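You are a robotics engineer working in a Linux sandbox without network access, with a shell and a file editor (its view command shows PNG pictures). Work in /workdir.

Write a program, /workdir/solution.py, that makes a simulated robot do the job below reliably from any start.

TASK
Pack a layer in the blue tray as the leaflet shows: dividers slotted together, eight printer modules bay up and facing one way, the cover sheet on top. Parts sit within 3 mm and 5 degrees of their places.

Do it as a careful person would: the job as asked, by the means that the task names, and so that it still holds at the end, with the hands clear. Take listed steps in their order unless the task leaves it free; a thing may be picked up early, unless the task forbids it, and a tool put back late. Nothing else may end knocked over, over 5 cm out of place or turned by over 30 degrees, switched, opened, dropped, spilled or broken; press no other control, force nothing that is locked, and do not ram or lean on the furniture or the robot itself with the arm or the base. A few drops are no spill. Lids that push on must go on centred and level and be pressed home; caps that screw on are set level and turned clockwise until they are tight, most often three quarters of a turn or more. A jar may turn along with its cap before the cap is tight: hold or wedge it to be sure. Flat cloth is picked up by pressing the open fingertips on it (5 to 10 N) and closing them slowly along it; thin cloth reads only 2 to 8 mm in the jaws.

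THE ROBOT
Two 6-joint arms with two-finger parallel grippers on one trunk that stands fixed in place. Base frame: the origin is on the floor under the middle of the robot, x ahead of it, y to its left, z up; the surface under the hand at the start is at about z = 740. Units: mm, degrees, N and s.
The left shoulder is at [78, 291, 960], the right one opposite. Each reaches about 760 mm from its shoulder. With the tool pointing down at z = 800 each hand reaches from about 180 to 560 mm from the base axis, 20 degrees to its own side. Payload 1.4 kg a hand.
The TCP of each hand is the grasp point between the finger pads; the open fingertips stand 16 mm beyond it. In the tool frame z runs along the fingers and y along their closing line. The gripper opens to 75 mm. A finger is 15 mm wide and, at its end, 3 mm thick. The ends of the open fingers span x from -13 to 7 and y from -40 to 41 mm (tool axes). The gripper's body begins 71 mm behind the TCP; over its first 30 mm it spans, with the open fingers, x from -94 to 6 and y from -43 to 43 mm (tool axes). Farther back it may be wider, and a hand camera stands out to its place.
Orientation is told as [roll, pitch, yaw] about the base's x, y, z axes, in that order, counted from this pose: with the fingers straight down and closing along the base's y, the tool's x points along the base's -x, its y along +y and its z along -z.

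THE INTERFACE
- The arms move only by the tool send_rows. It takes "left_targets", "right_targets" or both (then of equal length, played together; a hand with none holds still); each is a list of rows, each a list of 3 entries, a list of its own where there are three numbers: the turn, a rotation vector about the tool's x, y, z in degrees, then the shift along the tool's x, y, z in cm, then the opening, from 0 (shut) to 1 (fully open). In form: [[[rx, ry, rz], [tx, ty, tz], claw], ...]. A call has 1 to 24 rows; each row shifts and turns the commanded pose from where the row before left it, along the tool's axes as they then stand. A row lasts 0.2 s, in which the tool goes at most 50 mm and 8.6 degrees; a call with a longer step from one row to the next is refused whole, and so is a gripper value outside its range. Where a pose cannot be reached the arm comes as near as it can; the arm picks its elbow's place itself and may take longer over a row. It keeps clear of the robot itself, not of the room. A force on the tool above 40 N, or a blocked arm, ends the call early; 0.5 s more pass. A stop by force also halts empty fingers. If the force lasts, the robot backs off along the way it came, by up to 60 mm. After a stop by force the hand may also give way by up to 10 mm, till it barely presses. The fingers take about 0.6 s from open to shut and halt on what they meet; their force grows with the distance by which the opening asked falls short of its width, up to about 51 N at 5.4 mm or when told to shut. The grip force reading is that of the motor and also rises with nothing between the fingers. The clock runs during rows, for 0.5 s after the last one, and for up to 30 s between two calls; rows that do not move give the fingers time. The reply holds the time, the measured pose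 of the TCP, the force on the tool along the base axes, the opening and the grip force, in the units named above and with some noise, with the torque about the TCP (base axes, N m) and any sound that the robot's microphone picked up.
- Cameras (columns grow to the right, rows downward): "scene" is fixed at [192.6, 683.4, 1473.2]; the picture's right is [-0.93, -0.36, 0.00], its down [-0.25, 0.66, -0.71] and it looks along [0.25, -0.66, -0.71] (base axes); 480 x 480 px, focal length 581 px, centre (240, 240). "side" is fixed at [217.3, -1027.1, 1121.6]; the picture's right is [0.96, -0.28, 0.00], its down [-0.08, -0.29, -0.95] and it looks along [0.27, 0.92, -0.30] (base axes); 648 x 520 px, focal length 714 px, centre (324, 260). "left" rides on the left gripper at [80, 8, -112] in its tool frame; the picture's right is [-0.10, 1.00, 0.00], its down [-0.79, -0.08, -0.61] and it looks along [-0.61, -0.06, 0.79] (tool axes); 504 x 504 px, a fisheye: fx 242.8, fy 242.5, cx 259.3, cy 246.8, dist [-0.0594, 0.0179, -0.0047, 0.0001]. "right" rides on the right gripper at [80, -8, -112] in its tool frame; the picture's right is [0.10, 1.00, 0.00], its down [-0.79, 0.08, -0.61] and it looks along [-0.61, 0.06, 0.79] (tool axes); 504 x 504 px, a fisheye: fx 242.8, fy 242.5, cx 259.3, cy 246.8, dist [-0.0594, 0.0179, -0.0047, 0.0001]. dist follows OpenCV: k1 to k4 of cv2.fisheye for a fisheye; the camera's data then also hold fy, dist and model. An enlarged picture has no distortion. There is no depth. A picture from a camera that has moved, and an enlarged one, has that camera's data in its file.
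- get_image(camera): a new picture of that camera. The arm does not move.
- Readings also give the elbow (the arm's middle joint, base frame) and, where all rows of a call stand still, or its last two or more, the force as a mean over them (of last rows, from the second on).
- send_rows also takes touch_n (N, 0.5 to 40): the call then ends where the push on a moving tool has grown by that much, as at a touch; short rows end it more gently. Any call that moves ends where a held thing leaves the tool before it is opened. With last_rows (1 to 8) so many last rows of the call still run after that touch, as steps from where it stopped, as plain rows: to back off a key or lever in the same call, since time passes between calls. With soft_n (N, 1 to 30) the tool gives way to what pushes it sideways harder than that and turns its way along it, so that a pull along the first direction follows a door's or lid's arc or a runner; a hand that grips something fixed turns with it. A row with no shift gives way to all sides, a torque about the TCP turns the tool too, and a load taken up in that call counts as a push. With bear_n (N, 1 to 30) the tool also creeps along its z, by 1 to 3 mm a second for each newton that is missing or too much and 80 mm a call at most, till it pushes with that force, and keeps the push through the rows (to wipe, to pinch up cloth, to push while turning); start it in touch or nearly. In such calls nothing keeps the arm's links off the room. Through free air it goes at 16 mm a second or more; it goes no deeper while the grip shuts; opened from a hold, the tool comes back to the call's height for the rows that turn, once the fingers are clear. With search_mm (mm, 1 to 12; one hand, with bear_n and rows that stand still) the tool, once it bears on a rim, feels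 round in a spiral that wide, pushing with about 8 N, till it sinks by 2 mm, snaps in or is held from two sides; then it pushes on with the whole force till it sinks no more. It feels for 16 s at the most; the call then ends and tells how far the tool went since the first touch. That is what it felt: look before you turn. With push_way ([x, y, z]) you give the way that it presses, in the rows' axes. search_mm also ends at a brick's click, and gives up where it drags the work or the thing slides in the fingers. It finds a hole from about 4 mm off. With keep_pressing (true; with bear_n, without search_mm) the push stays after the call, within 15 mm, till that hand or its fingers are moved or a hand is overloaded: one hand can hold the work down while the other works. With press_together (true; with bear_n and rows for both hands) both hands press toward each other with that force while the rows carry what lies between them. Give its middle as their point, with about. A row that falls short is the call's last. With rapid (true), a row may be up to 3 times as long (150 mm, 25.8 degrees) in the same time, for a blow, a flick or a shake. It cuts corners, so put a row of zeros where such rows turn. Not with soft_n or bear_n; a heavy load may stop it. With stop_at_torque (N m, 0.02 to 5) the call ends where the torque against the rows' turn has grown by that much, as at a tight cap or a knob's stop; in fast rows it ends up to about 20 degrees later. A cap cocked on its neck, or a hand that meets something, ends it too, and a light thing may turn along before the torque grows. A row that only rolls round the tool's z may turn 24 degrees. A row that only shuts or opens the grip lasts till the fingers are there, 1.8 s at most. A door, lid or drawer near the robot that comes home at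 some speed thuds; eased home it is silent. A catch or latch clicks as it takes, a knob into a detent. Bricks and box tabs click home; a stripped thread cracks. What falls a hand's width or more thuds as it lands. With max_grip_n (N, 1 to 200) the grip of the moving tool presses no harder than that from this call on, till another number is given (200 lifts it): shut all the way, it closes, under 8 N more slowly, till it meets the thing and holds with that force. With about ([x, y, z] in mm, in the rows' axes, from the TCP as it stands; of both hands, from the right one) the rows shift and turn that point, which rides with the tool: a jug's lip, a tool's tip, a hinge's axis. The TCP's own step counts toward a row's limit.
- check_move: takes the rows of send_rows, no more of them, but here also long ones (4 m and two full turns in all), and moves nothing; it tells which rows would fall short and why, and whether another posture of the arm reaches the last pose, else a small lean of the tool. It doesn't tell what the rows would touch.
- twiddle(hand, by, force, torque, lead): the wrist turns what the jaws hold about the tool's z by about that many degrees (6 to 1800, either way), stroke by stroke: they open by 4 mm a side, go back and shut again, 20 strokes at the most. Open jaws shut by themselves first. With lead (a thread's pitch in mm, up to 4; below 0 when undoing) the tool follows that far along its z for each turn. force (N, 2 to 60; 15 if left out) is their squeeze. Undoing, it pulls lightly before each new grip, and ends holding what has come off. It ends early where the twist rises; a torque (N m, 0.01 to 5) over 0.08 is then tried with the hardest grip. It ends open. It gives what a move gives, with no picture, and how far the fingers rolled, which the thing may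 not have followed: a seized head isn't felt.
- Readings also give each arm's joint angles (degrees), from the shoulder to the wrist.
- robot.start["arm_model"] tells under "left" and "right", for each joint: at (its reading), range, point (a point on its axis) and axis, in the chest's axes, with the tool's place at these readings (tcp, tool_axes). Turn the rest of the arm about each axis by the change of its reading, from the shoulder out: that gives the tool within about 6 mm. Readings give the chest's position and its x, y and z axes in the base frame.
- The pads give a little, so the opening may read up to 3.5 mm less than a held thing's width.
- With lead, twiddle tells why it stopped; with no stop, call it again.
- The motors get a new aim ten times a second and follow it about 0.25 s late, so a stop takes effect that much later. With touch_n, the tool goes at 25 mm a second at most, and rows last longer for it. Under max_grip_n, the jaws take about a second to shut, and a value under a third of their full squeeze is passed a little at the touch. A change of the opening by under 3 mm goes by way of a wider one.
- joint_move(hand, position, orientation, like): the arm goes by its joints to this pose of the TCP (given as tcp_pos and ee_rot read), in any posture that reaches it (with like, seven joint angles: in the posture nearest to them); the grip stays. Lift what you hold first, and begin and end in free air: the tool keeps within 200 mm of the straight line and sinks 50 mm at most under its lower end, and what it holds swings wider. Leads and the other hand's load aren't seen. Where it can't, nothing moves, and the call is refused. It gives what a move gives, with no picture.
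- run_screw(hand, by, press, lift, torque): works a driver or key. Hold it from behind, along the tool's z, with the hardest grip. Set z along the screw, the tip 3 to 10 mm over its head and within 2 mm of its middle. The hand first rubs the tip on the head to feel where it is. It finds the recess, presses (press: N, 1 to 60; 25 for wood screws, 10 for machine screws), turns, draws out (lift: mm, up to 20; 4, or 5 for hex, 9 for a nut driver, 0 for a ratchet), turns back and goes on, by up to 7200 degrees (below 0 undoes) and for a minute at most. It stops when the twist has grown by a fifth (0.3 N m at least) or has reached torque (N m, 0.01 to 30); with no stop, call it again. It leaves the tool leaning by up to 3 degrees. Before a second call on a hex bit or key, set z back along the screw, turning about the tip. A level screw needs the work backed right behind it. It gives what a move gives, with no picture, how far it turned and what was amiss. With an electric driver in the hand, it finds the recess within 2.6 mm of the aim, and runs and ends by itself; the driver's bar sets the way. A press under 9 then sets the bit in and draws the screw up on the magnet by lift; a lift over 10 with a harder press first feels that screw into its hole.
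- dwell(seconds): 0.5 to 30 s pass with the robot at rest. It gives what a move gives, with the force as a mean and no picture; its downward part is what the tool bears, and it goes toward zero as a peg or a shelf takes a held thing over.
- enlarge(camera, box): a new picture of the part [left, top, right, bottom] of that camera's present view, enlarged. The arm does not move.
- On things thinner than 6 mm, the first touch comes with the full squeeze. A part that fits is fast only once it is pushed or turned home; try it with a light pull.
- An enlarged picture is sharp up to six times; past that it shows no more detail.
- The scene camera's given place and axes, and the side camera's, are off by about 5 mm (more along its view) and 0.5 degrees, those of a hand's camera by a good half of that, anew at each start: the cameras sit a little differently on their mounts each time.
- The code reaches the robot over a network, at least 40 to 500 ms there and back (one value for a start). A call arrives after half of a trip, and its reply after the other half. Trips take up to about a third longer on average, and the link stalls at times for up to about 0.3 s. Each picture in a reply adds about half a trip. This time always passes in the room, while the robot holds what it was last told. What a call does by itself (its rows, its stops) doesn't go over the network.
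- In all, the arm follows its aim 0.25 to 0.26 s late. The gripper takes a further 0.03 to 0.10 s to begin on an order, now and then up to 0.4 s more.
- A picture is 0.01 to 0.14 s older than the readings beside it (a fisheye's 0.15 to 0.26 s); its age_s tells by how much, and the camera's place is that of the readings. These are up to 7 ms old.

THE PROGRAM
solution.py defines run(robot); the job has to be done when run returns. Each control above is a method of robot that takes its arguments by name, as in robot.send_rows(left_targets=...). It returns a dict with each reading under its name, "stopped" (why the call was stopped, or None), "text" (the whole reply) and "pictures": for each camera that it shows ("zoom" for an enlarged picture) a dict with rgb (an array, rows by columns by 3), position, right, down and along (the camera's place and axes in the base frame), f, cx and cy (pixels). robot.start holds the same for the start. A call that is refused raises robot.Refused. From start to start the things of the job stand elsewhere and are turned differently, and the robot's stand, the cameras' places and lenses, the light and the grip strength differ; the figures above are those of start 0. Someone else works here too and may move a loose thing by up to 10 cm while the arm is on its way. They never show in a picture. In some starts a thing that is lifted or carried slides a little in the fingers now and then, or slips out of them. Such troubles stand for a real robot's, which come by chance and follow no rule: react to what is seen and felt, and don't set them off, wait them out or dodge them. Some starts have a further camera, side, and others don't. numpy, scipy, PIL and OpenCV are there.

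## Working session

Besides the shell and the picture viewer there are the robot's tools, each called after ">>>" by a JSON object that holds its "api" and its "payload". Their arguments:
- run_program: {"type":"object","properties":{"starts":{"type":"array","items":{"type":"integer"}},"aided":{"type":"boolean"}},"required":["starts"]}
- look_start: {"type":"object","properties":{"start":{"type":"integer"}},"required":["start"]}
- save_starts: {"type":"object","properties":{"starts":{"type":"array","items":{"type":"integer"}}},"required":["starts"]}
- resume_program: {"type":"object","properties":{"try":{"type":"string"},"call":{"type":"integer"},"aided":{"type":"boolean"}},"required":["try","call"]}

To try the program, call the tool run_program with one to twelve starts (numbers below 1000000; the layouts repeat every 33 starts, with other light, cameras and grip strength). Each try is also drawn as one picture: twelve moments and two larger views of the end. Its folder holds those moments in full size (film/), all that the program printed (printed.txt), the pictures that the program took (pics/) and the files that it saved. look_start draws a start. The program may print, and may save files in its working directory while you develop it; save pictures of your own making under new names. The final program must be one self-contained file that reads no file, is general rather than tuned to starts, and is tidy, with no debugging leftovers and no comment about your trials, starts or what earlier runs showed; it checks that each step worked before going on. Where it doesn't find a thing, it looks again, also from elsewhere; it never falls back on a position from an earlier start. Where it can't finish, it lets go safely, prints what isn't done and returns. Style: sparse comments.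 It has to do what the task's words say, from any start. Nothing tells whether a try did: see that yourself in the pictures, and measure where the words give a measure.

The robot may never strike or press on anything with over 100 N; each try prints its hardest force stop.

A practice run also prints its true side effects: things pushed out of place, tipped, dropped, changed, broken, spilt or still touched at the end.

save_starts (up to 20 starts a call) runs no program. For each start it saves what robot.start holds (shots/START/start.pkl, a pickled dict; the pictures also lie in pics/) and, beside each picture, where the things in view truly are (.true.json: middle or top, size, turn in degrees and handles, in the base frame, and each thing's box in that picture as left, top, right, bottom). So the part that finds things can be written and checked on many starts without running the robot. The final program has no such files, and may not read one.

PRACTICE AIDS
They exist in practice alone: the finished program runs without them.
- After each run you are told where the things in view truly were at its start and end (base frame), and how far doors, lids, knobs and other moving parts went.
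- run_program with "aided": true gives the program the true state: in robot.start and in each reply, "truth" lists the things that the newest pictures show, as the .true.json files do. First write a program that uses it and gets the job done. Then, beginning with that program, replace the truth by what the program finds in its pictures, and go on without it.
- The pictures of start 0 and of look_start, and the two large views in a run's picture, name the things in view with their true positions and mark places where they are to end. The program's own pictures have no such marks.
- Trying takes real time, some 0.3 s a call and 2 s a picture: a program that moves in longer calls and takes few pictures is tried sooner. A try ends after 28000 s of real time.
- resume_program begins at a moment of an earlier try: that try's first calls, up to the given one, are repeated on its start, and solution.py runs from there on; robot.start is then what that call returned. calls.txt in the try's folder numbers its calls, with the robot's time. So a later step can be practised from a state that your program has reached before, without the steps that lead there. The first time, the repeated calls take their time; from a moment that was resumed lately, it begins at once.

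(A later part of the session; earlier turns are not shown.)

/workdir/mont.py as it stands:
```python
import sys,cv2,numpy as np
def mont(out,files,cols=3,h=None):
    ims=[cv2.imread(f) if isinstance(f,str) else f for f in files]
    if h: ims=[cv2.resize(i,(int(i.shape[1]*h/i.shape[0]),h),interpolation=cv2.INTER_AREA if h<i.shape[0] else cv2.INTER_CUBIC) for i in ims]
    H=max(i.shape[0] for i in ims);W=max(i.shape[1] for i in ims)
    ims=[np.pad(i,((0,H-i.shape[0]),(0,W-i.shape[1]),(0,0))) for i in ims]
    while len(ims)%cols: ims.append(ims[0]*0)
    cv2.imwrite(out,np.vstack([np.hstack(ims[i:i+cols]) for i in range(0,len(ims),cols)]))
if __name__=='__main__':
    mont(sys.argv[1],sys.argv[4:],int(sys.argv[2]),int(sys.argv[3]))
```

```bash
cd /workdir; cat > dev/kin.py <<'E'
import math
import numpy as np
import cv2
from scipy.spatial.transform import Rotation

DOWN = np.diag([-1.0, 1.0, -1.0])


def rx(a):
    c, s = math.cos(math.radians(a)), math.sin(math.radians(a))
    return np.array([[1, 0, 0], [0, c, -s], [0, s, c]])


def ry(a):
    c, s = math.cos(math.radians(a)), math.sin(math.radians(a))
    return np.array([[c, 0, s], [0, 1, 0], [-s, 0, c]])


def rz(a):
    c, s = math.cos(math.radians(a)), math.sin(math.radians(a))
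    return np.array([[c, -s, 0], [s, c, 0], [0, 0, 1]])


def frame(p=(0, 0, 0), R=None):
    T = np.eye(4)
    T[:3, 3] = p
    if R is not None:
        T[:3, :3] = R
    return T


def inv(T):
    return frame(-T[:3, :3].T @ T[:3, 3], T[:3, :3].T)


def apply(T, pts):
    return np.asarray(pts, float) @ T[:3, :3].T + T[:3, 3]


def rotvec(R):
    return np.degrees(Rotation.from_matrix(R).as_rotvec())


def turn(v):
    return cv2.Rodrigues(np.radians(np.asarray(v, float)))[0]


def wrap(a):
    return (a + 180.0) % 360.0 - 180.0


def yaw_of(T):
    return math.degrees(math.atan2(T[1, 0], T[0, 0]))


def rpy_frame(p, rpy):
    return frame(p, rz(rpy[2]) @ ry(rpy[1]) @ rx(rpy[0]) @ DOWN)


UPPER, FORE, FORE_ANGLE, WRIST = 264.0, math.hypot(245, 60), math.degrees(math.atan2(60, 245)), 74.0
TCP_FROM_WRIST = np.array([44.0, 0.0, 166.3])
Q_LOW = np.array([-148.0, -88, 14, -88, -88, -118])
Q_HIGH = np.array([148.0, 118, 175, 88, 88, 118])


def root(side):
    return np.array([60.0, 300.0 if side == "left" else -300.0, 960.0])


def chain(side, q):
    """Shoulder, elbow, wrist joint, wrist centre and tool frame for joint angles q."""
    R1 = rz(q[0])
    shoulder = root(side) + R1 @ [20.0, 0, 0]
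    elbow = shoulder + R1 @ ry(q[1]) @ [0, 0, UPPER]
    joint4 = elbow + R1 @ ry(q[1] + q[2] - 90) @ [245.0, 0, 60.0]
    R4 = R1 @ ry(q[1] + q[2] + q[3] - 180)
    wrist = joint4 + R4 @ [0, 0, -WRIST]
    R = R4 @ rx(q[4]) @ rz(q[5]) @ DOWN
    return shoulder, elbow, joint4, wrist, frame(wrist + R @ TCP_FROM_WRIST, R)


def fk(side, q):
    return chain(side, q)[4]


def ik(side, T):
    """Joint angles for a tool frame, or None beyond the arm's length; limits are not applied."""
    w = T[:3, 3] - T[:3, :3] @ TCP_FROM_WRIST - root(side)
    q1 = math.degrees(math.atan2(w[1], w[0]))
    M = rz(-q1) @ T[:3, :3] @ DOWN
    pitch = math.atan2(M[0, 2], M[2, 2])
    q5 = -math.degrees(math.asin(max(-1.0, min(1.0, M[1, 2]))))
    q6 = math.degrees(math.atan2(M[1, 0], M[1, 1]))
    r = math.hypot(w[0], w[1]) - 20.0 + WRIST * math.sin(pitch)
    h = w[2] + WRIST * math.cos(pitch)
    c = (r * r + h * h - UPPER ** 2 - FORE ** 2) / (2 * UPPER * FORE)
    if abs(c) > 1:
        return None
    bend = math.acos(c)
    q2 = math.degrees(math.atan2(r, h) - math.atan2(FORE * math.sin(bend), UPPER + FORE * c))
    q3 = math.degrees(bend) + FORE_ANGLE
    return np.array([q1, q2, q3, wrap(math.degrees(pitch) + 180 - q2 - q3), q5, q6])


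def margin(q):
    return -1.0 if q is None else float(min((q - Q_LOW).min(), (Q_HIGH - q).min()))


def jacobian(side, q):
    """Tool shift (mm) and turn (degrees), base axes, per degree of each joint."""
    shoulder, elbow, joint4, wrist, T = chain(side, q)
    R1 = rz(q[0])
    R4 = R1 @ ry(q[1] + q[2] + q[3] - 180)
    axes = np.array([[0, 0, 1.0], R1[:, 1], R1[:, 1], R1[:, 1], R4[:, 0], -T[:3, 2]])
    points = np.array([root(side), shoulder, elbow, joint4, wrist, wrist])
    return np.vstack([np.radians(np.cross(axes, T[:3, 3] - points)).T, axes.T])


def read_joints(side, reply):
    """Joint angles, refined with the finer TCP reading."""
    a = reply[side + "_joint angles"]
    s = -1.0 if side == "left" else 1.0
    q = np.array([s * a[0], a[1], a[3], a[4], -s * (a[5] - 90), -s * a[6]])
    T = fk(side, q)
    M = rpy_frame(reply[side + "_tcp_pos"], reply[side + "_ee_rot"])
    w = np.array([0.4] * 3 + [1.0] * 3)
    A = np.vstack([jacobian(side, q) * w[:, None], np.eye(6)])
    b = np.r_[np.r_[M[:3, 3] - T[:3, 3], rotvec(M[:3, :3] @ T[:3, :3].T)] * w, np.zeros(6)]
    return q + np.linalg.lstsq(A, b, rcond=None)[0]
E
cat > dev/t.py <<'E'
import sys;sys.path.insert(0,'dev')
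from kin import *
import pickle
np.set_printoptions(precision=2,suppress=True,linewidth=160)
for side in('right','left'):
  for e in pickle.load(open(f'runs/005_start0/{side}_log.pkl','rb')):
    if e['box']: continue
    r=e['read'];q=read_joints(side,r);M=rpy_frame(r[side+'_tcp_pos'],r[side+'_ee_rot']);T=fk(side,q)
    p=e['pic'];C=frame(p['position'],np.c_[p['right'],p['down'],p['along']])
    X=inv(T)@C
    print(q,ik(side,M)-q,T[:3,3]-M[:3,3],ik(side,e['cmd'])-q,X[:3,3],rotvec(X[:3,:3]))
E
python3 dev/t.py
```

```text
[ 19.45  51.6   47.38  80.07   0.28 -19.67] [-0.01  0.01 -0.01 -0.    0.01  0.03] [-0.05  0.04  0.01] [-0.26  0.81 -0.42  0.55 -0.28  0.48] [  80.38   -7.93 -110.7 ] [-30.59 -27.83  81.03]
[ 19.4   52.81  60.07  66.11   0.2  -19.6 ] [ 0.    0.16 -0.29  0.22  0.    0.  ] [-0.13 -0.05 -0.03] [-0.21  0.87  0.54 -0.39 -0.2   0.41] [  81.13   -7.92 -110.98] [-30.53 -27.76  81.1 ]
[ 5.17 50.46 75.19 55.5  -0.11 -5.48] [-0.01 -0.04  0.07 -0.06  0.01  0.02] [ 0.03  0.04 -0.03] [-0.13 -1.    0.33 -0.48  0.11  0.45] [  80.8    -8.09 -111.03] [-30.62 -27.77  81.1 ]
[ -0.16  37.53  85.72  58.12  -0.12 -83.12] [ 0.02  0.01 -0.03  0.03 -0.04 -0.04] [ 0.   -0.05  0.01] [-0.35 -1.24  0.84 -0.97  0.12 -0.36] [  80.1    -8.85 -110.85] [-30.59 -27.79  81.12]
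[ -0.17  41.18  91.18  47.16  -0.11 -83.21] [ 0.02 -0.04  0.07 -0.08 -0.03 -0.03] [ 0.01 -0.04  0.02] [-0.35  0.7   0.73 -0.96  0.11 -0.27] [  79.86   -8.75 -110.99] [-30.63 -27.76  81.11]
[ 33.99  25.24 105.04  50.81   0.5  -34.49] [-0.01  0.01 -0.01  0.01  0.01  0.02] [-0.01  0.02  0.03] [ 0.24 -0.92  0.33 -0.5  -0.5   0.26] [  80.83   -7.72 -111.  ] [-30.58 -27.79  81.12]
[ 27.91  51.62  77.86  71.82  11.   -26.12] [ 0.   -0.08  0.13 -0.1  -0.   -0.03] [0.12 0.03 0.02] [-0.17  1.2  -1.31  1.24  0.35  0.62] [  79.93   -7.9  -110.61] [-30.61 -27.81  81.1 ]
[ 39.79  14.33 125.69  21.17 -15.32 -36.72] [ 0.02  0.02  0.   -0.02 -0.04 -0.04] [-0.02 -0.04  0.07] [ 0.06 -0.63  0.15 -0.41 -0.39 -0.39] [  81.17   -8.21 -111.6 ] [-30.55 -27.76  81.07]
[-25.28  30.78  92.46  55.96   0.4   25.09] [ 0.01 -0.02  0.03 -0.03 -0.02 -0.02] [-0.03 -0.02  0.01] [-0.25  0.98 -0.97  0.79 -0.4   0.44] [  80.84   -8.01 -110.95] [-30.55 -27.79  81.09]
[-25.25  31.33  91.8   56.32   0.34  25.17] [ 0.01  0.07 -0.1   0.09  0.01 -0.03] [-0.09 -0.04 -0.01] [-0.28  0.43 -0.3   0.43 -0.34  0.36] [  80.95   -7.94 -110.95] [-30.57 -27.77  81.09]
[-8.43 41.98 76.25 62.    0.57  8.62] [ 0.    0.07 -0.13  0.11 -0.01  0.01] [-0.08  0.05 -0.05] [ 0.13  0.85 -0.79 -0.3  -0.57 -0.32] [  80.58    8.18 -110.36] [-28.42 -31.41  91.79]
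```

```bash
cd /workdir; cat > dev/t.py <<'E'
import sys;sys.path.insert(0,'dev')
from kin import *
import pickle
np.set_printoptions(precision=2,suppress=True,linewidth=160)
for side in('right','left'):
  XX=[]
  for s in range(33):
    r=pickle.load(open(f'shots/{s}/start.pkl','rb'));q=read_joints(side,r);T=fk(side,q)
    p=r['pictures'][side];C=frame(p['position'],np.c_[p['right'],p['down'],p['along']])
    X=inv(T)@C
    XX.append(np.r_[X[:3,3],rotvec(X[:3,:3]),p['f'],p['fy'],p['cx'],p['cy']])
    if s<6: print(XX[-1],p['dist'])
  print(np.mean(XX,0),np.std(XX,0))
ims=[]
for s in range(12):
    r=pickle.load(open(f'shots/{s}/start.pkl','rb'));ims.append(cv2.resize(r['pictures']['right']['rgb'][195:255,170:350,::-1],None,fx=3,fy=3,interpolation=cv2.INTER_CUBIC))
cv2.imwrite('m.png',np.vstack([np.hstack(ims[i:i+3]) for i in range(0,12,3)]))
E
python3 dev/t.py
```

```text
[  80.97   -8.   -110.98  -30.54  -27.77   81.07  242.8   242.5   259.3   246.8 ] [-0.06  0.02 -0.    0.  ]
[  79.46   -7.89 -111.15  -30.58  -27.74   81.1   242.8   242.5   259.3   246.8 ] [-0.06  0.02 -0.    0.  ]
[  79.29   -8.51 -111.01  -30.68  -27.72   81.03  242.8   242.5   259.3   246.8 ] [-0.06  0.02 -0.    0.  ]
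[  79.57   -6.9  -110.86  -30.51  -27.76   81.11  242.8   242.5   259.3   246.8 ] [-0.06  0.02 -0.    0.  ]
[  80.47   -7.6  -110.95  -30.58  -27.75   81.08  242.8   242.5   259.3   246.8 ] [-0.06  0.02 -0.    0.  ]
[  79.54   -8.67 -111.21  -30.51  -27.75   81.08  242.8   242.5   259.3   246.8 ] [-0.06  0.02 -0.    0.  ]
[  80.11   -7.83 -111.01  -30.58  -27.72   81.08  242.8   242.5   259.3   246.8 ] [0.6  0.57 0.25 0.05 0.05 0.05 0.   0.   0.   0.  ]
[  80.6     8.1  -110.13  -28.41  -31.43   91.74  242.8   242.5   259.3   246.8 ] [-0.06  0.02 -0.    0.  ]
[  80.04    7.42 -110.73  -28.45  -31.38   91.85  242.8   242.5   259.3   246.8 ] [-0.06  0.02 -0.    0.  ]
[  79.85    7.09 -110.37  -28.54  -31.33   91.7   242.8   242.5   259.3   246.8 ] [-0.06  0.02 -0.    0.  ]
[  79.33    8.13 -110.38  -28.35  -31.32   91.72  242.8   242.5   259.3   246.8 ] [-0.06  0.02 -0.    0.  ]
[  80.23    8.32 -110.67  -28.45  -31.38   91.75  242.8   242.5   259.3   246.8 ] [-0.06  0.02 -0.    0.  ]
[  80.39    7.5  -110.65  -28.46  -31.41   91.71  242.8   242.5   259.3   246.8 ] [-0.06  0.02 -0.    0.  ]
[  80.07    7.82 -110.46  -28.46  -31.36   91.75  242.8   242.5   259.3   246.8 ] [0.41 0.43 0.22 0.06 0.05 0.06 0.   0.   0.   0.  ]
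```

View /workdir/m.png

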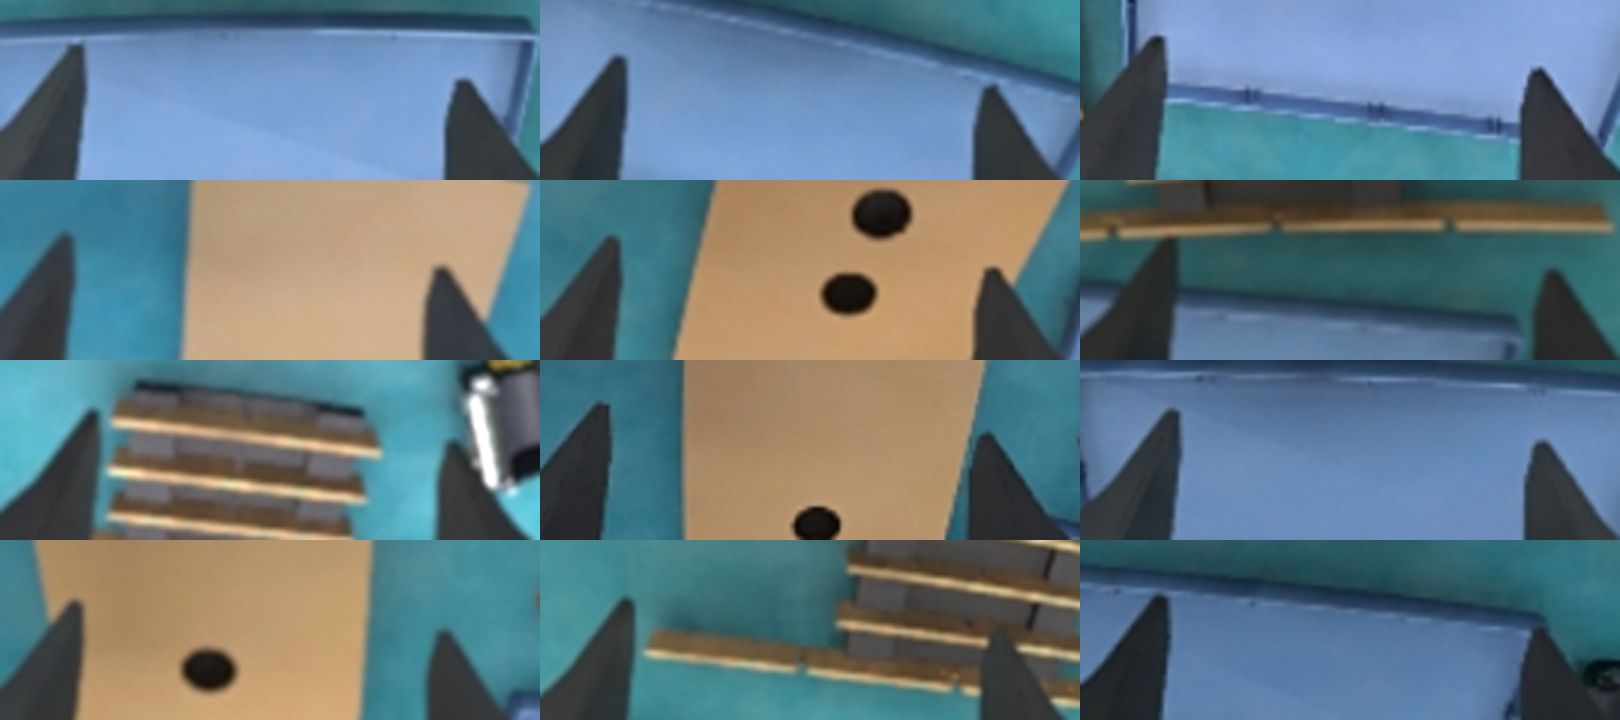

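```bash
cd /workdir; cat > dev/base1.py <<'E'
import pickle, time
class A:
    def __init__(s,robot,side):
        s.r=robot;s.side=side;s.last=robot.start;s.cmd=fk(side,s.q());s.grip=1;s.log=[];s.moves=[]
    def q(s): return read_joints(s.side,s.last)
    def send(s,frames,**k):
        rows=[];T=s.cmd
        for F in frames:
            D=inv(T)@F;rows.append([rotvec(D[:3,:3]).tolist(),(D[:3,3]/10).tolist(),s.grip]);T=F
        s.cmd=T
        for i in range(0,len(rows),24):
            s.last=s.r.send_rows(**{s.side+'_targets':rows[i:i+24]},**k)
            if s.last['stopped']: print('STOP',s.last['stopped']);break
        s.moves.append(dict(qc=ik(s.side,s.cmd),q=s.q(),f=s.last[s.side+'_force'],t=s.last['clock'],tag=getattr(s,'tag',''),path=[ik(s.side,F) for F in frames]))
    def goq(s,q,n=None,hold=1,**k):
        q0=ik(s.side,s.cmd)
        if n is None:
            n=1
            while True:
                F=[fk(s.side,q0+(q-q0)*i/n) for i in range(n+1)]
                if all(np.linalg.norm(a[:3,3]-b[:3,3])<40 and np.linalg.norm(rotvec(a[:3,:3].T@b[:3,:3]))<8 for a,b in zip(F,F[1:])): break
                n+=1
        F=[fk(s.side,q0+(q-q0)*i/n) for i in range(1,n+1)]
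        s.send(F+F[-1:]*hold,**k)
    def go(s,T,**k):
        q=ik(s.side,T)
        if margin(q)<2: print('unreachable',T[:3,3],q);return False
        s.goq(q,**k);return True
    def sync(s,p,rpy):
        s.last=s.r.joint_move(hand=s.side,position=list(p),orientation=list(rpy));s.cmd=rpy_frame(p,rpy)
        print('sync',s.last['clock'],ik(s.side,s.cmd)-s.q())
    def pic(s,box=None,tag='',cam=None):
        cam=cam or s.side
        r=s.r.enlarge(camera=cam,box=[int(b) for b in box]) if box is not None else s.r.get_image(camera=cam)
        p=r['pictures']['zoom' if box is not None else cam]
        s.log.append(dict(pic=p,box=box,tag=tag,cam=cam,read={k:v for k,v in s.last.items() if k!='pictures'},cmd=s.cmd.copy(),truth=r.get('truth'),move=len(s.moves)-1))
        return p
    def save(s): pickle.dump((s.log,s.moves),open(s.side+'_log.pkl','wb'))
def thing(robot,name): return [t for t in robot.start['truth'] if name in t['name']]
E
cat dev/kin.py dev/base1.py > solution.py; cat >> solution.py <<'E'
def run(robot):
    np.set_printoptions(precision=2,suppress=True,linewidth=160)
    t0=time.time()
    R=A(robot,'right');L=A(robot,'left')
    tr=np.array(thing(robot,'tray')[0]['centre'])
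    rng=np.random.default_rng(1)
    L.go(rpy_frame([300,420,950],[0,0,0]))
    R.sync([400,-250,900],[0,0,0])
    k=0
    while k<18:
        T=rpy_frame([tr[0]+rng.uniform(-130,30),tr[1]+rng.uniform(-100,100),rng.uniform(825,900)],[0,0,0])
        T[:3,:3]=ry(rng.uniform(-30,5))@rx(rng.uniform(-15,15))@rz(rng.choice([0,0,0,-70,70])+rng.uniform(-20,20))@DOWN
        if margin(ik('right',T))<4: continue
        R.tag='big';R.go(T);R.pic();k+=1
        if k==9:
            R.pic([175,185,345,355],tag='fingers')
    # joint dead band: sweep all joints slowly, picture at the turning points
    T=rpy_frame([min(tr[0]-20,520),tr[1],830],[0,-15,0]);R.go(T);q=ik('right',T)
    R.pic(tag='sweep')
    for sg in (1,-1,1):
        for i in range(8):
            q=q+sg*np.array([.3,-.3,.3,.4,.4,.4]);R.tag='sweep';R.goq(q,n=1,hold=0)
            if i in(3,7): R.pic(tag='sweep')
    R.save()
    print('real',time.time()-t0)
E
```

```text
(no output)
```

>>> {"api": "run_program", "payload": {"starts": [0,1,2,5], "aided": true}}

```text
start 0: the program ran to its end; ended at 86 s after 71 calls; force stops 0; side effects: none; picture: runs/006_start0/film.png
truly, at the start (base frame, mm): blue layer tray middle [477.0, -142.0, 751.0], turned 96.0 degrees; long divider middle [355.0, -94.0, 756.0], turned -85.0 degrees; short divider middle [325.0, -96.0, 756.0], turned -85.0 degrees; short divider middle [296.0, -99.0, 756.0], turned -85.0 degrees; short divider middle [266.0, -101.0, 756.0], turned -85.0 degrees; finished printer module middle [241.0, 207.0, 760.0], turned 35.0 degrees; finished printer module middle [273.0, 86.0, 760.0], turned 97.0 degrees; finished printer module middle [348.0, 255.0, 759.0], turned 116.0 degrees; finished printer module middle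 [451.0, 100.0, 759.0], turned -11.0 degrees; finished printer module middle [455.0, 236.0, 759.0], turned -94.0 degrees; finished printer module middle [488.0, 339.0, 756.0], turned 4.0 degrees; finished printer module middle [607.0, 341.0, 756.0], turned 75.0 degrees; finished printer module middle [733.0, 141.0, 756.0], turned 114.0 degrees; cover sheet middle [374.0, -471.0, 776.0], turned 7.0 degrees; divider rack middle [310.0, -97.0, 746.0], turned -85.0 degrees; feed card middle [410.0, 185.0, 741.0], turned -90.0 degrees
truly, at the end (base frame, mm): blue layer tray middle [477.0, -142.0, 751.0], turned 96.0 degrees; long divider middle [355.0, -94.0, 756.0], turned -85.0 degrees; short divider middle [325.0, -96.0, 756.0], turned -85.0 degrees; short divider middle [296.0, -99.0, 756.0], turned -85.0 degrees; short divider middle [266.0, -101.0, 756.0], turned -85.0 degrees; finished printer module middle [241.0, 207.0, 760.0], turned 35.0 degrees; finished printer module middle [273.0, 86.0, 760.0], turned 97.0 degrees; finished printer module middle [348.0, 255.0, 759.0], turned 116.0 degrees; finished printer module middle [451.0, 100.0, 759.0], turned -11.0 degrees; finished printer module middle [455.0, 236.0, 759.0], turned -94.0 degrees; finished printer module middle [488.0, 339.0, 756.0], turned 4.0 degrees; finished printer module middle [607.0, 341.0, 756.0], turned 75.0 degrees; finished printer module middle [733.0, 141.0, 756.0], turned 114.0 degrees; cover sheet middle [374.0, -471.0, 776.0], turned 7.0 degrees; divider rack middle [310.0, -97.0, 746.0], turned -85.0 degrees; network lead middle [305.0, 440.0, 743.0]
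sync 3.5 [-0.1   0.74 -0.53 -0.28 -0.11  0.59]
real 122.32888650894165

start 1: the program ran to its end; ended at 83 s after 71 calls; force stops 0; side effects: none; picture: runs/006_start1/film.png
truly, at the start (base frame, mm): blue layer tray middle [484.0, -74.0, 751.0], turned -97.0 degrees; long divider middle [353.0, -131.0, 756.0], turned -90.0 degrees; short divider middle [323.0, -132.0, 756.0], turned -90.0 degrees; short divider middle [293.0, -132.0, 756.0], turned -90.0 degrees; short divider middle [263.0, -132.0, 756.0], turned -90.0 degrees; finished printer module middle [322.0, 250.0, 758.0], turned -2.0 degrees; finished printer module middle [275.0, 97.0, 756.0], turned 30.0 degrees; finished printer module middle [306.0, 364.0, 758.0], turned 107.0 degrees; finished printer module middle [441.0, 228.0, 759.0], turned -88.0 degrees; finished printer module middle [413.0, 338.0, 759.0], turned -96.0 degrees; finished printer module middle [529.0, 229.0, 759.0], turned -90.0 degrees; finished printer module middle [633.0, 356.0, 760.0], turned -103.0 degrees; finished printer module middle [712.0, 169.0, 756.0], turned 173.0 degrees; cover sheet middle [394.0, -411.0, 776.0], turned -8.0 degrees; power lead middle [304.0, 600.0, 743.0]; divider rack middle [308.0, -132.0, 746.0], turned -90.0 degrees
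truly, at the end (base frame, mm): blue layer tray middle [484.0, -74.0, 751.0], turned -97.0 degrees; long divider middle [353.0, -131.0, 756.0], turned -90.0 degrees; short divider middle [323.0, -132.0, 756.0], turned -90.0 degrees; short divider middle [293.0, -132.0, 756.0], turned -90.0 degrees; short divider middle [263.0, -132.0, 756.0], turned -90.0 degrees; finished printer module middle [322.0, 250.0, 758.0], turned -2.0 degrees; finished printer module middle [275.0, 97.0, 756.0], turned 30.0 degrees; finished printer module middle [306.0, 364.0, 758.0], turned 107.0 degrees; finished printer module middle [441.0, 228.0, 759.0], turned -88.0 degrees; finished printer module middle [413.0, 338.0, 759.0], turned -96.0 degrees; finished printer module middle [529.0, 229.0, 759.0], turned -90.0 degrees; finished printer module middle [633.0, 356.0, 760.0], turned -103.0 degrees; finished printer module middle [712.0, 169.0, 756.0], turned 173.0 degrees; cover sheet middle [394.0, -411.0, 776.0], turned -8.0 degrees; divider rack middle [308.0, -132.0, 746.0], turned -90.0 degrees; network lead middle [305.0, 490.0, 743.0]
sync 2.9 [ 0.21  0.56  0.75 -0.33 -0.23  0.54]
real 122.76443934440613

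start 2: the program ran to its end; ended at 76 s after 71 calls; force stops 0; side effects: none; picture: runs/006_start2/film.png
truly, at the start (base frame, mm): blue layer tray middle [406.0, -286.0, 751.0], turned -93.0 degrees; long divider middle [285.0, -263.0, 756.0], turned -84.0 degrees; short divider middle [255.0, -266.0, 756.0], turned -84.0 degrees; short divider middle [226.0, -269.0, 756.0], turned -84.0 degrees; short divider middle [196.0, -273.0, 756.0], turned -84.0 degrees; finished printer module middle [186.0, 76.0, 759.0], turned -80.0 degrees; finished printer module middle [195.0, -114.0, 756.0], turned -81.0 degrees; finished printer module middle [366.0, 187.0, 756.0], turned 5.0 degrees; finished printer module middle [325.0, -36.0, 759.0], turned 37.0 degrees; finished printer module middle [405.0, 86.0, 759.0], turned -94.0 degrees; finished printer module middle [544.0, 78.0, 758.0], turned 162.0 degrees; finished printer module middle [560.0, 214.0, 756.0], turned 113.0 degrees; finished printer module middle [479.0, -48.0, 759.0], turned 82.0 degrees; cover sheet middle [354.0, -567.0, 776.0], turned 4.0 degrees; feed card middle [360.0, 35.0, 741.0], turned -90.0 degrees; divider rack middle [240.0, -268.0, 746.0], turned -84.0 degrees
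truly, at the end (base frame, mm): blue layer tray middle [406.0, -286.0, 751.0], turned -93.0 degrees; long divider middle [285.0, -263.0, 756.0], turned -84.0 degrees; short divider middle [255.0, -266.0, 756.0], turned -84.0 degrees; short divider middle [226.0, -269.0, 756.0], turned -84.0 degrees; short divider middle [196.0, -273.0, 756.0], turned -84.0 degrees; finished printer module middle [186.0, 76.0, 759.0], turned -80.0 degrees; finished printer module middle [195.0, -114.0, 756.0], turned -81.0 degrees; finished printer module middle [366.0, 187.0, 756.0], turned 5.0 degrees; finished printer module middle [325.0, -36.0, 759.0], turned 37.0 degrees; finished printer module middle [405.0, 86.0, 759.0], turned -94.0 degrees; finished printer module middle [544.0, 78.0, 758.0], turned 162.0 degrees; finished printer module middle [560.0, 214.0, 756.0], turned 113.0 degrees; finished printer module middle [479.0, -48.0, 759.0], turned 82.0 degrees; cover sheet middle [354.0, -567.0, 776.0], turned 4.0 degrees; divider rack middle [240.0, -268.0, 746.0], turned -84.0 degrees; power lead middle [254.0, 400.0, 743.0]
sync 4.6 [ 0.02  0.55 -0.96 -0.18 -0.28 -0.42]
real 116.49787616729736

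start 5: the program ran to its end; ended at 74 s after 71 calls; force stops 0; side effects: none; picture: runs/006_start5/film.png
truly, at the start (base frame, mm): blue layer tray middle [531.0, -193.0, 751.0], turned 92.0 degrees; long divider middle [402.0, -166.0, 756.0], turned -82.0 degrees; short divider middle [373.0, -170.0, 756.0], turned -82.0 degrees; short divider middle [343.0, -175.0, 756.0], turned -82.0 degrees; short divider middle [313.0, -179.0, 756.0], turned -82.0 degrees; finished printer module middle [351.0, 267.0, 759.0], turned -89.0 degrees; finished printer module middle [538.0, 52.0, 756.0], turned 105.0 degrees; finished printer module middle [429.0, 316.0, 760.0], turned 78.0 degrees; finished printer module middle [362.0, 165.0, 759.0], turned 24.0 degrees; finished printer module middle [527.0, 282.0, 759.0], turned -89.0 degrees; finished printer module middle [535.0, 180.0, 759.0], turned -86.0 degrees; finished printer module middle [632.0, 342.0, 758.0], turned -19.0 degrees; finished printer module middle [649.0, 189.0, 758.0], turned 14.0 degrees; cover sheet middle [447.0, -440.0, 776.0], turned -6.0 degrees; divider rack middle [358.0, -172.0, 746.0], turned -82.0 degrees; feed card middle [486.0, 227.0, 741.0], turned -85.0 degrees
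truly, at the end (base frame, mm): blue layer tray middle [531.0, -193.0, 751.0], turned 92.0 degrees; long divider middle [402.0, -166.0, 756.0], turned -82.0 degrees; short divider middle [373.0, -170.0, 756.0], turned -82.0 degrees; short divider middle [343.0, -175.0, 756.0], turned -82.0 degrees; short divider middle [313.0, -179.0, 756.0], turned -82.0 degrees; finished printer module middle [351.0, 267.0, 759.0], turned -89.0 degrees; finished printer module middle [538.0, 52.0, 756.0], turned 105.0 degrees; finished printer module middle [429.0, 316.0, 760.0], turned 78.0 degrees; finished printer module middle [362.0, 165.0, 759.0], turned 24.0 degrees; finished printer module middle [527.0, 282.0, 759.0], turned -89.0 degrees; finished printer module middle [535.0, 180.0, 759.0], turned -86.0 degrees; finished printer module middle [632.0, 342.0, 758.0], turned -19.0 degrees; finished printer module middle [649.0, 189.0, 758.0], turned 14.0 degrees; cover sheet middle [447.0, -440.0, 776.0], turned -6.0 degrees; divider rack middle [358.0, -172.0, 746.0], turned -82.0 degrees; network lead middle [355.0, 440.0, 743.0]
sync 3.5 [-0.01  0.96 -0.83 -0.1  -0.11  0.3 ]
real 115.99747490882874
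```

```bash
cd /workdir; cat dev/kin.py dev/base1.py > solution.py; cat >> solution.py <<'E'
def fish(p,X):
    d=(np.asarray(X,float)-p['position'])@np.c_[p['right'],p['down'],p['along']]
    if 'dist' not in p: return np.array([p['cx'],p['cy']])+p['f']*d[:2]/d[2],d[2]
    r=np.hypot(d[0],d[1]);t=np.arctan2(r,d[2]);k=p['dist'];td=t*(1+k[0]*t**2+k[1]*t**4+k[2]*t**6)
    return np.array([p['cx'],p['cy']])+p['f']*td*d[:2]/r,np.linalg.norm(d)
def run(robot):
    np.set_printoptions(precision=2,suppress=True,linewidth=160)
    R=A(robot,'right');L=A(robot,'left')
    sp=robot.start['pictures']['side']
    P=np.array([400,-500,950.]);ray=P-sp['position'];ray/=np.linalg.norm(ray)
    x=np.cross(ray,[0,0,1.]);x/=np.linalg.norm(x);z=np.cross(ray,x)
    for name,Rm in(('xz',np.c_[-x,ray,z]),('yz',np.c_[ray,x,z])):
        print(np.linalg.det(Rm))
        if R.go(frame(P,Rm)):
            R.go(frame(P,Rm));u,_=fish(sp,P+[0,0,15])
            R.pic([u[0]-70,u[1]-56,u[0]+70,u[1]+56],cam='side',tag=name)
            u,_=fish(sp,P+[0,0,90])
            R.pic([u[0]-200,max(0,u[1]-160),u[0]+200,u[1]+160],cam='side',tag=name)
    R.grip=0.04;R.goq(ik('right',R.cmd),n=6);u,_=fish(sp,P+[0,0,15])
    R.pic([u[0]-70,u[1]-56,u[0]+70,u[1]+56],cam='side',tag='shut')
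    R.grip=1;R.go(rpy_frame([300,-400,950],[0,0,0]))
    def view(M,yaw,pitch,d=150):
        Rm=rz(yaw)@ry(pitch)@DOWN
        cam=np.array([80,8,-110.5]);dirn=np.array([-0.28,-0.03,0.96])
        T=frame(np.array(M)-Rm@(cam+d*dirn),Rm)
        if margin(ik('left',T))<2 or T[2,3]<800: print('skip',M,yaw,pitch,T[:3,3],ik('left',T));return
        U=L.cmd.copy();U[2,3]+=30;L.go(U)
        U=T.copy();U[2,3]+=30;L.go(U);L.go(T)
        p=L.pic(tag=f'{M} {yaw} {pitch}');u,dd=fish(p,M);h=243*62/dd
        L.pic([u[0]-h,u[1]-h,u[0]+h,u[1]+h],tag=f'{M} {yaw} {pitch}')
    for M,V in(((455,236,759),[(0,15),(0,-20),(0,-45),(-45,-40),(-90,-40),(-90,0),(45,-40),(90,-40)]),((451,100,759),[(-10,15),(-10,-45),(-100,-40),(-60,-40),(50,-40),(80,-35)]),((488,339,756),[(4,-50),(-86,-40),(94,-40)]),((348,255,759),[(26,15),(26,-35),(-20,-40),(70,-40)])):
        for yaw,pitch in V: view(M,yaw,pitch,170 if pitch>-25 else 160)
    R.save();L.save()
E
```

```text
(no output)
```

>>> {"api": "run_program", "payload": {"starts": [0], "aided": true}}

```text
start 0: the program ran to its end; ended at 129 s after 101 calls; force stops 0; side effects: none; picture: runs/007_start0/film.png
truly, at the start (base frame, mm): blue layer tray middle [477.0, -142.0, 751.0], turned 96.0 degrees; long divider middle [355.0, -94.0, 756.0], turned -85.0 degrees; short divider middle [325.0, -96.0, 756.0], turned -85.0 degrees; short divider middle [296.0, -99.0, 756.0], turned -85.0 degrees; short divider middle [266.0, -101.0, 756.0], turned -85.0 degrees; finished printer module middle [241.0, 207.0, 760.0], turned 35.0 degrees; finished printer module middle [273.0, 86.0, 760.0], turned 97.0 degrees; finished printer module middle [348.0, 255.0, 759.0], turned 116.0 degrees; finished printer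 module middle [451.0, 100.0, 759.0], turned -11.0 degrees; finished printer module middle [455.0, 236.0, 759.0], turned -94.0 degrees; finished printer module middle [488.0, 339.0, 756.0], turned 4.0 degrees; finished printer module middle [607.0, 341.0, 756.0], turned 75.0 degrees; finished printer module middle [733.0, 141.0, 756.0], turned 114.0 degrees; cover sheet middle [374.0, -471.0, 776.0], turned 7.0 degrees; divider rack middle [310.0, -97.0, 746.0], turned -85.0 degrees; feed card middle [410.0, 185.0, 741.0], turned -90.0 degrees
truly, at the end (base frame, mm): blue layer tray middle [477.0, -142.0, 751.0], turned 96.0 degrees; long divider middle [355.0, -94.0, 756.0], turned -85.0 degrees; short divider middle [325.0, -96.0, 756.0], turned -85.0 degrees; short divider middle [296.0, -99.0, 756.0], turned -85.0 degrees; short divider middle [266.0, -101.0, 756.0], turned -85.0 degrees; finished printer module middle [241.0, 207.0, 760.0], turned 35.0 degrees; finished printer module middle [273.0, 86.0, 760.0], turned 97.0 degrees; finished printer module middle [348.0, 255.0, 759.0], turned 116.0 degrees; finished printer module middle [451.0, 100.0, 759.0], turned -11.0 degrees; finished printer module middle [455.0, 236.0, 759.0], turned -94.0 degrees; finished printer module middle [488.0, 339.0, 756.0], turned 4.0 degrees; finished printer module middle [607.0, 341.0, 756.0], turned 75.0 degrees; finished printer module middle [733.0, 141.0, 756.0], turned 114.0 degrees; cover sheet middle [374.0, -471.0, 776.0], turned 7.0 degrees; feed card middle [410.0, 185.0, 741.0], turned -90.0 degrees; network plug middle [407.0, 414.0, 747.0], turned -90.0 degrees
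1.0
1.0
skip (455, 236, 759) 0 15 [499.94 233.1  801.52] None
unreachable [ 295.15  161.22 1051.36] [-26.82  10.6   76.42  92.57   0.68  26.61]
skip (451, 100, 759) -10 15 [494.75  89.34 801.52] None
skip (451, 100, 759) 80 -35 [454.87 103.49 814.5 ] [-33.54  55.31  62.91  77.4   31.72 118.01]
```

```bash
cd /workdir; cat > dev/t.py <<'E'
import sys;sys.path.insert(0,'.')
import pickle,cv2,numpy as np
from mont import mont
R=pickle.load(open('runs/007_start0/right_log.pkl','rb'))[0]
mont('m.png',[e['pic']['rgb'][...,::-1] for e in R],3)
for e in R: print(e['tag'],e['pic']['f'],np.linalg.norm(e['pic']['position']-e['read']['right_tcp_pos']),e['read']['right_width'])
L=[e for e in pickle.load(open('runs/007_start0/left_log.pkl','rb'))[0] if e['box'] is not None]
ims=[]
for i,e in enumerate(L):
    im=(255*(e['pic']['rgb'][...,::-1]/255.)**0.7).astype(np.uint8).copy();cv2.putText(im,f"{i} {e['tag']}",(5,20),0,0.6,(0,0,255),2);ims.append(im)
mont('m2.png',ims[:9],3);mont('m3.png',ims[9:],3)
E
python3 dev/t.py
```

```text
xz 3306.4 584.5554635789489 75.1
xz 1157.2 584.5554635789489 75.1
yz 3306.4 586.6512251755721 75.1
yz 1157.2 586.6512251755721 75.1
shut 3306.4 586.4721135740384 3.0
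```

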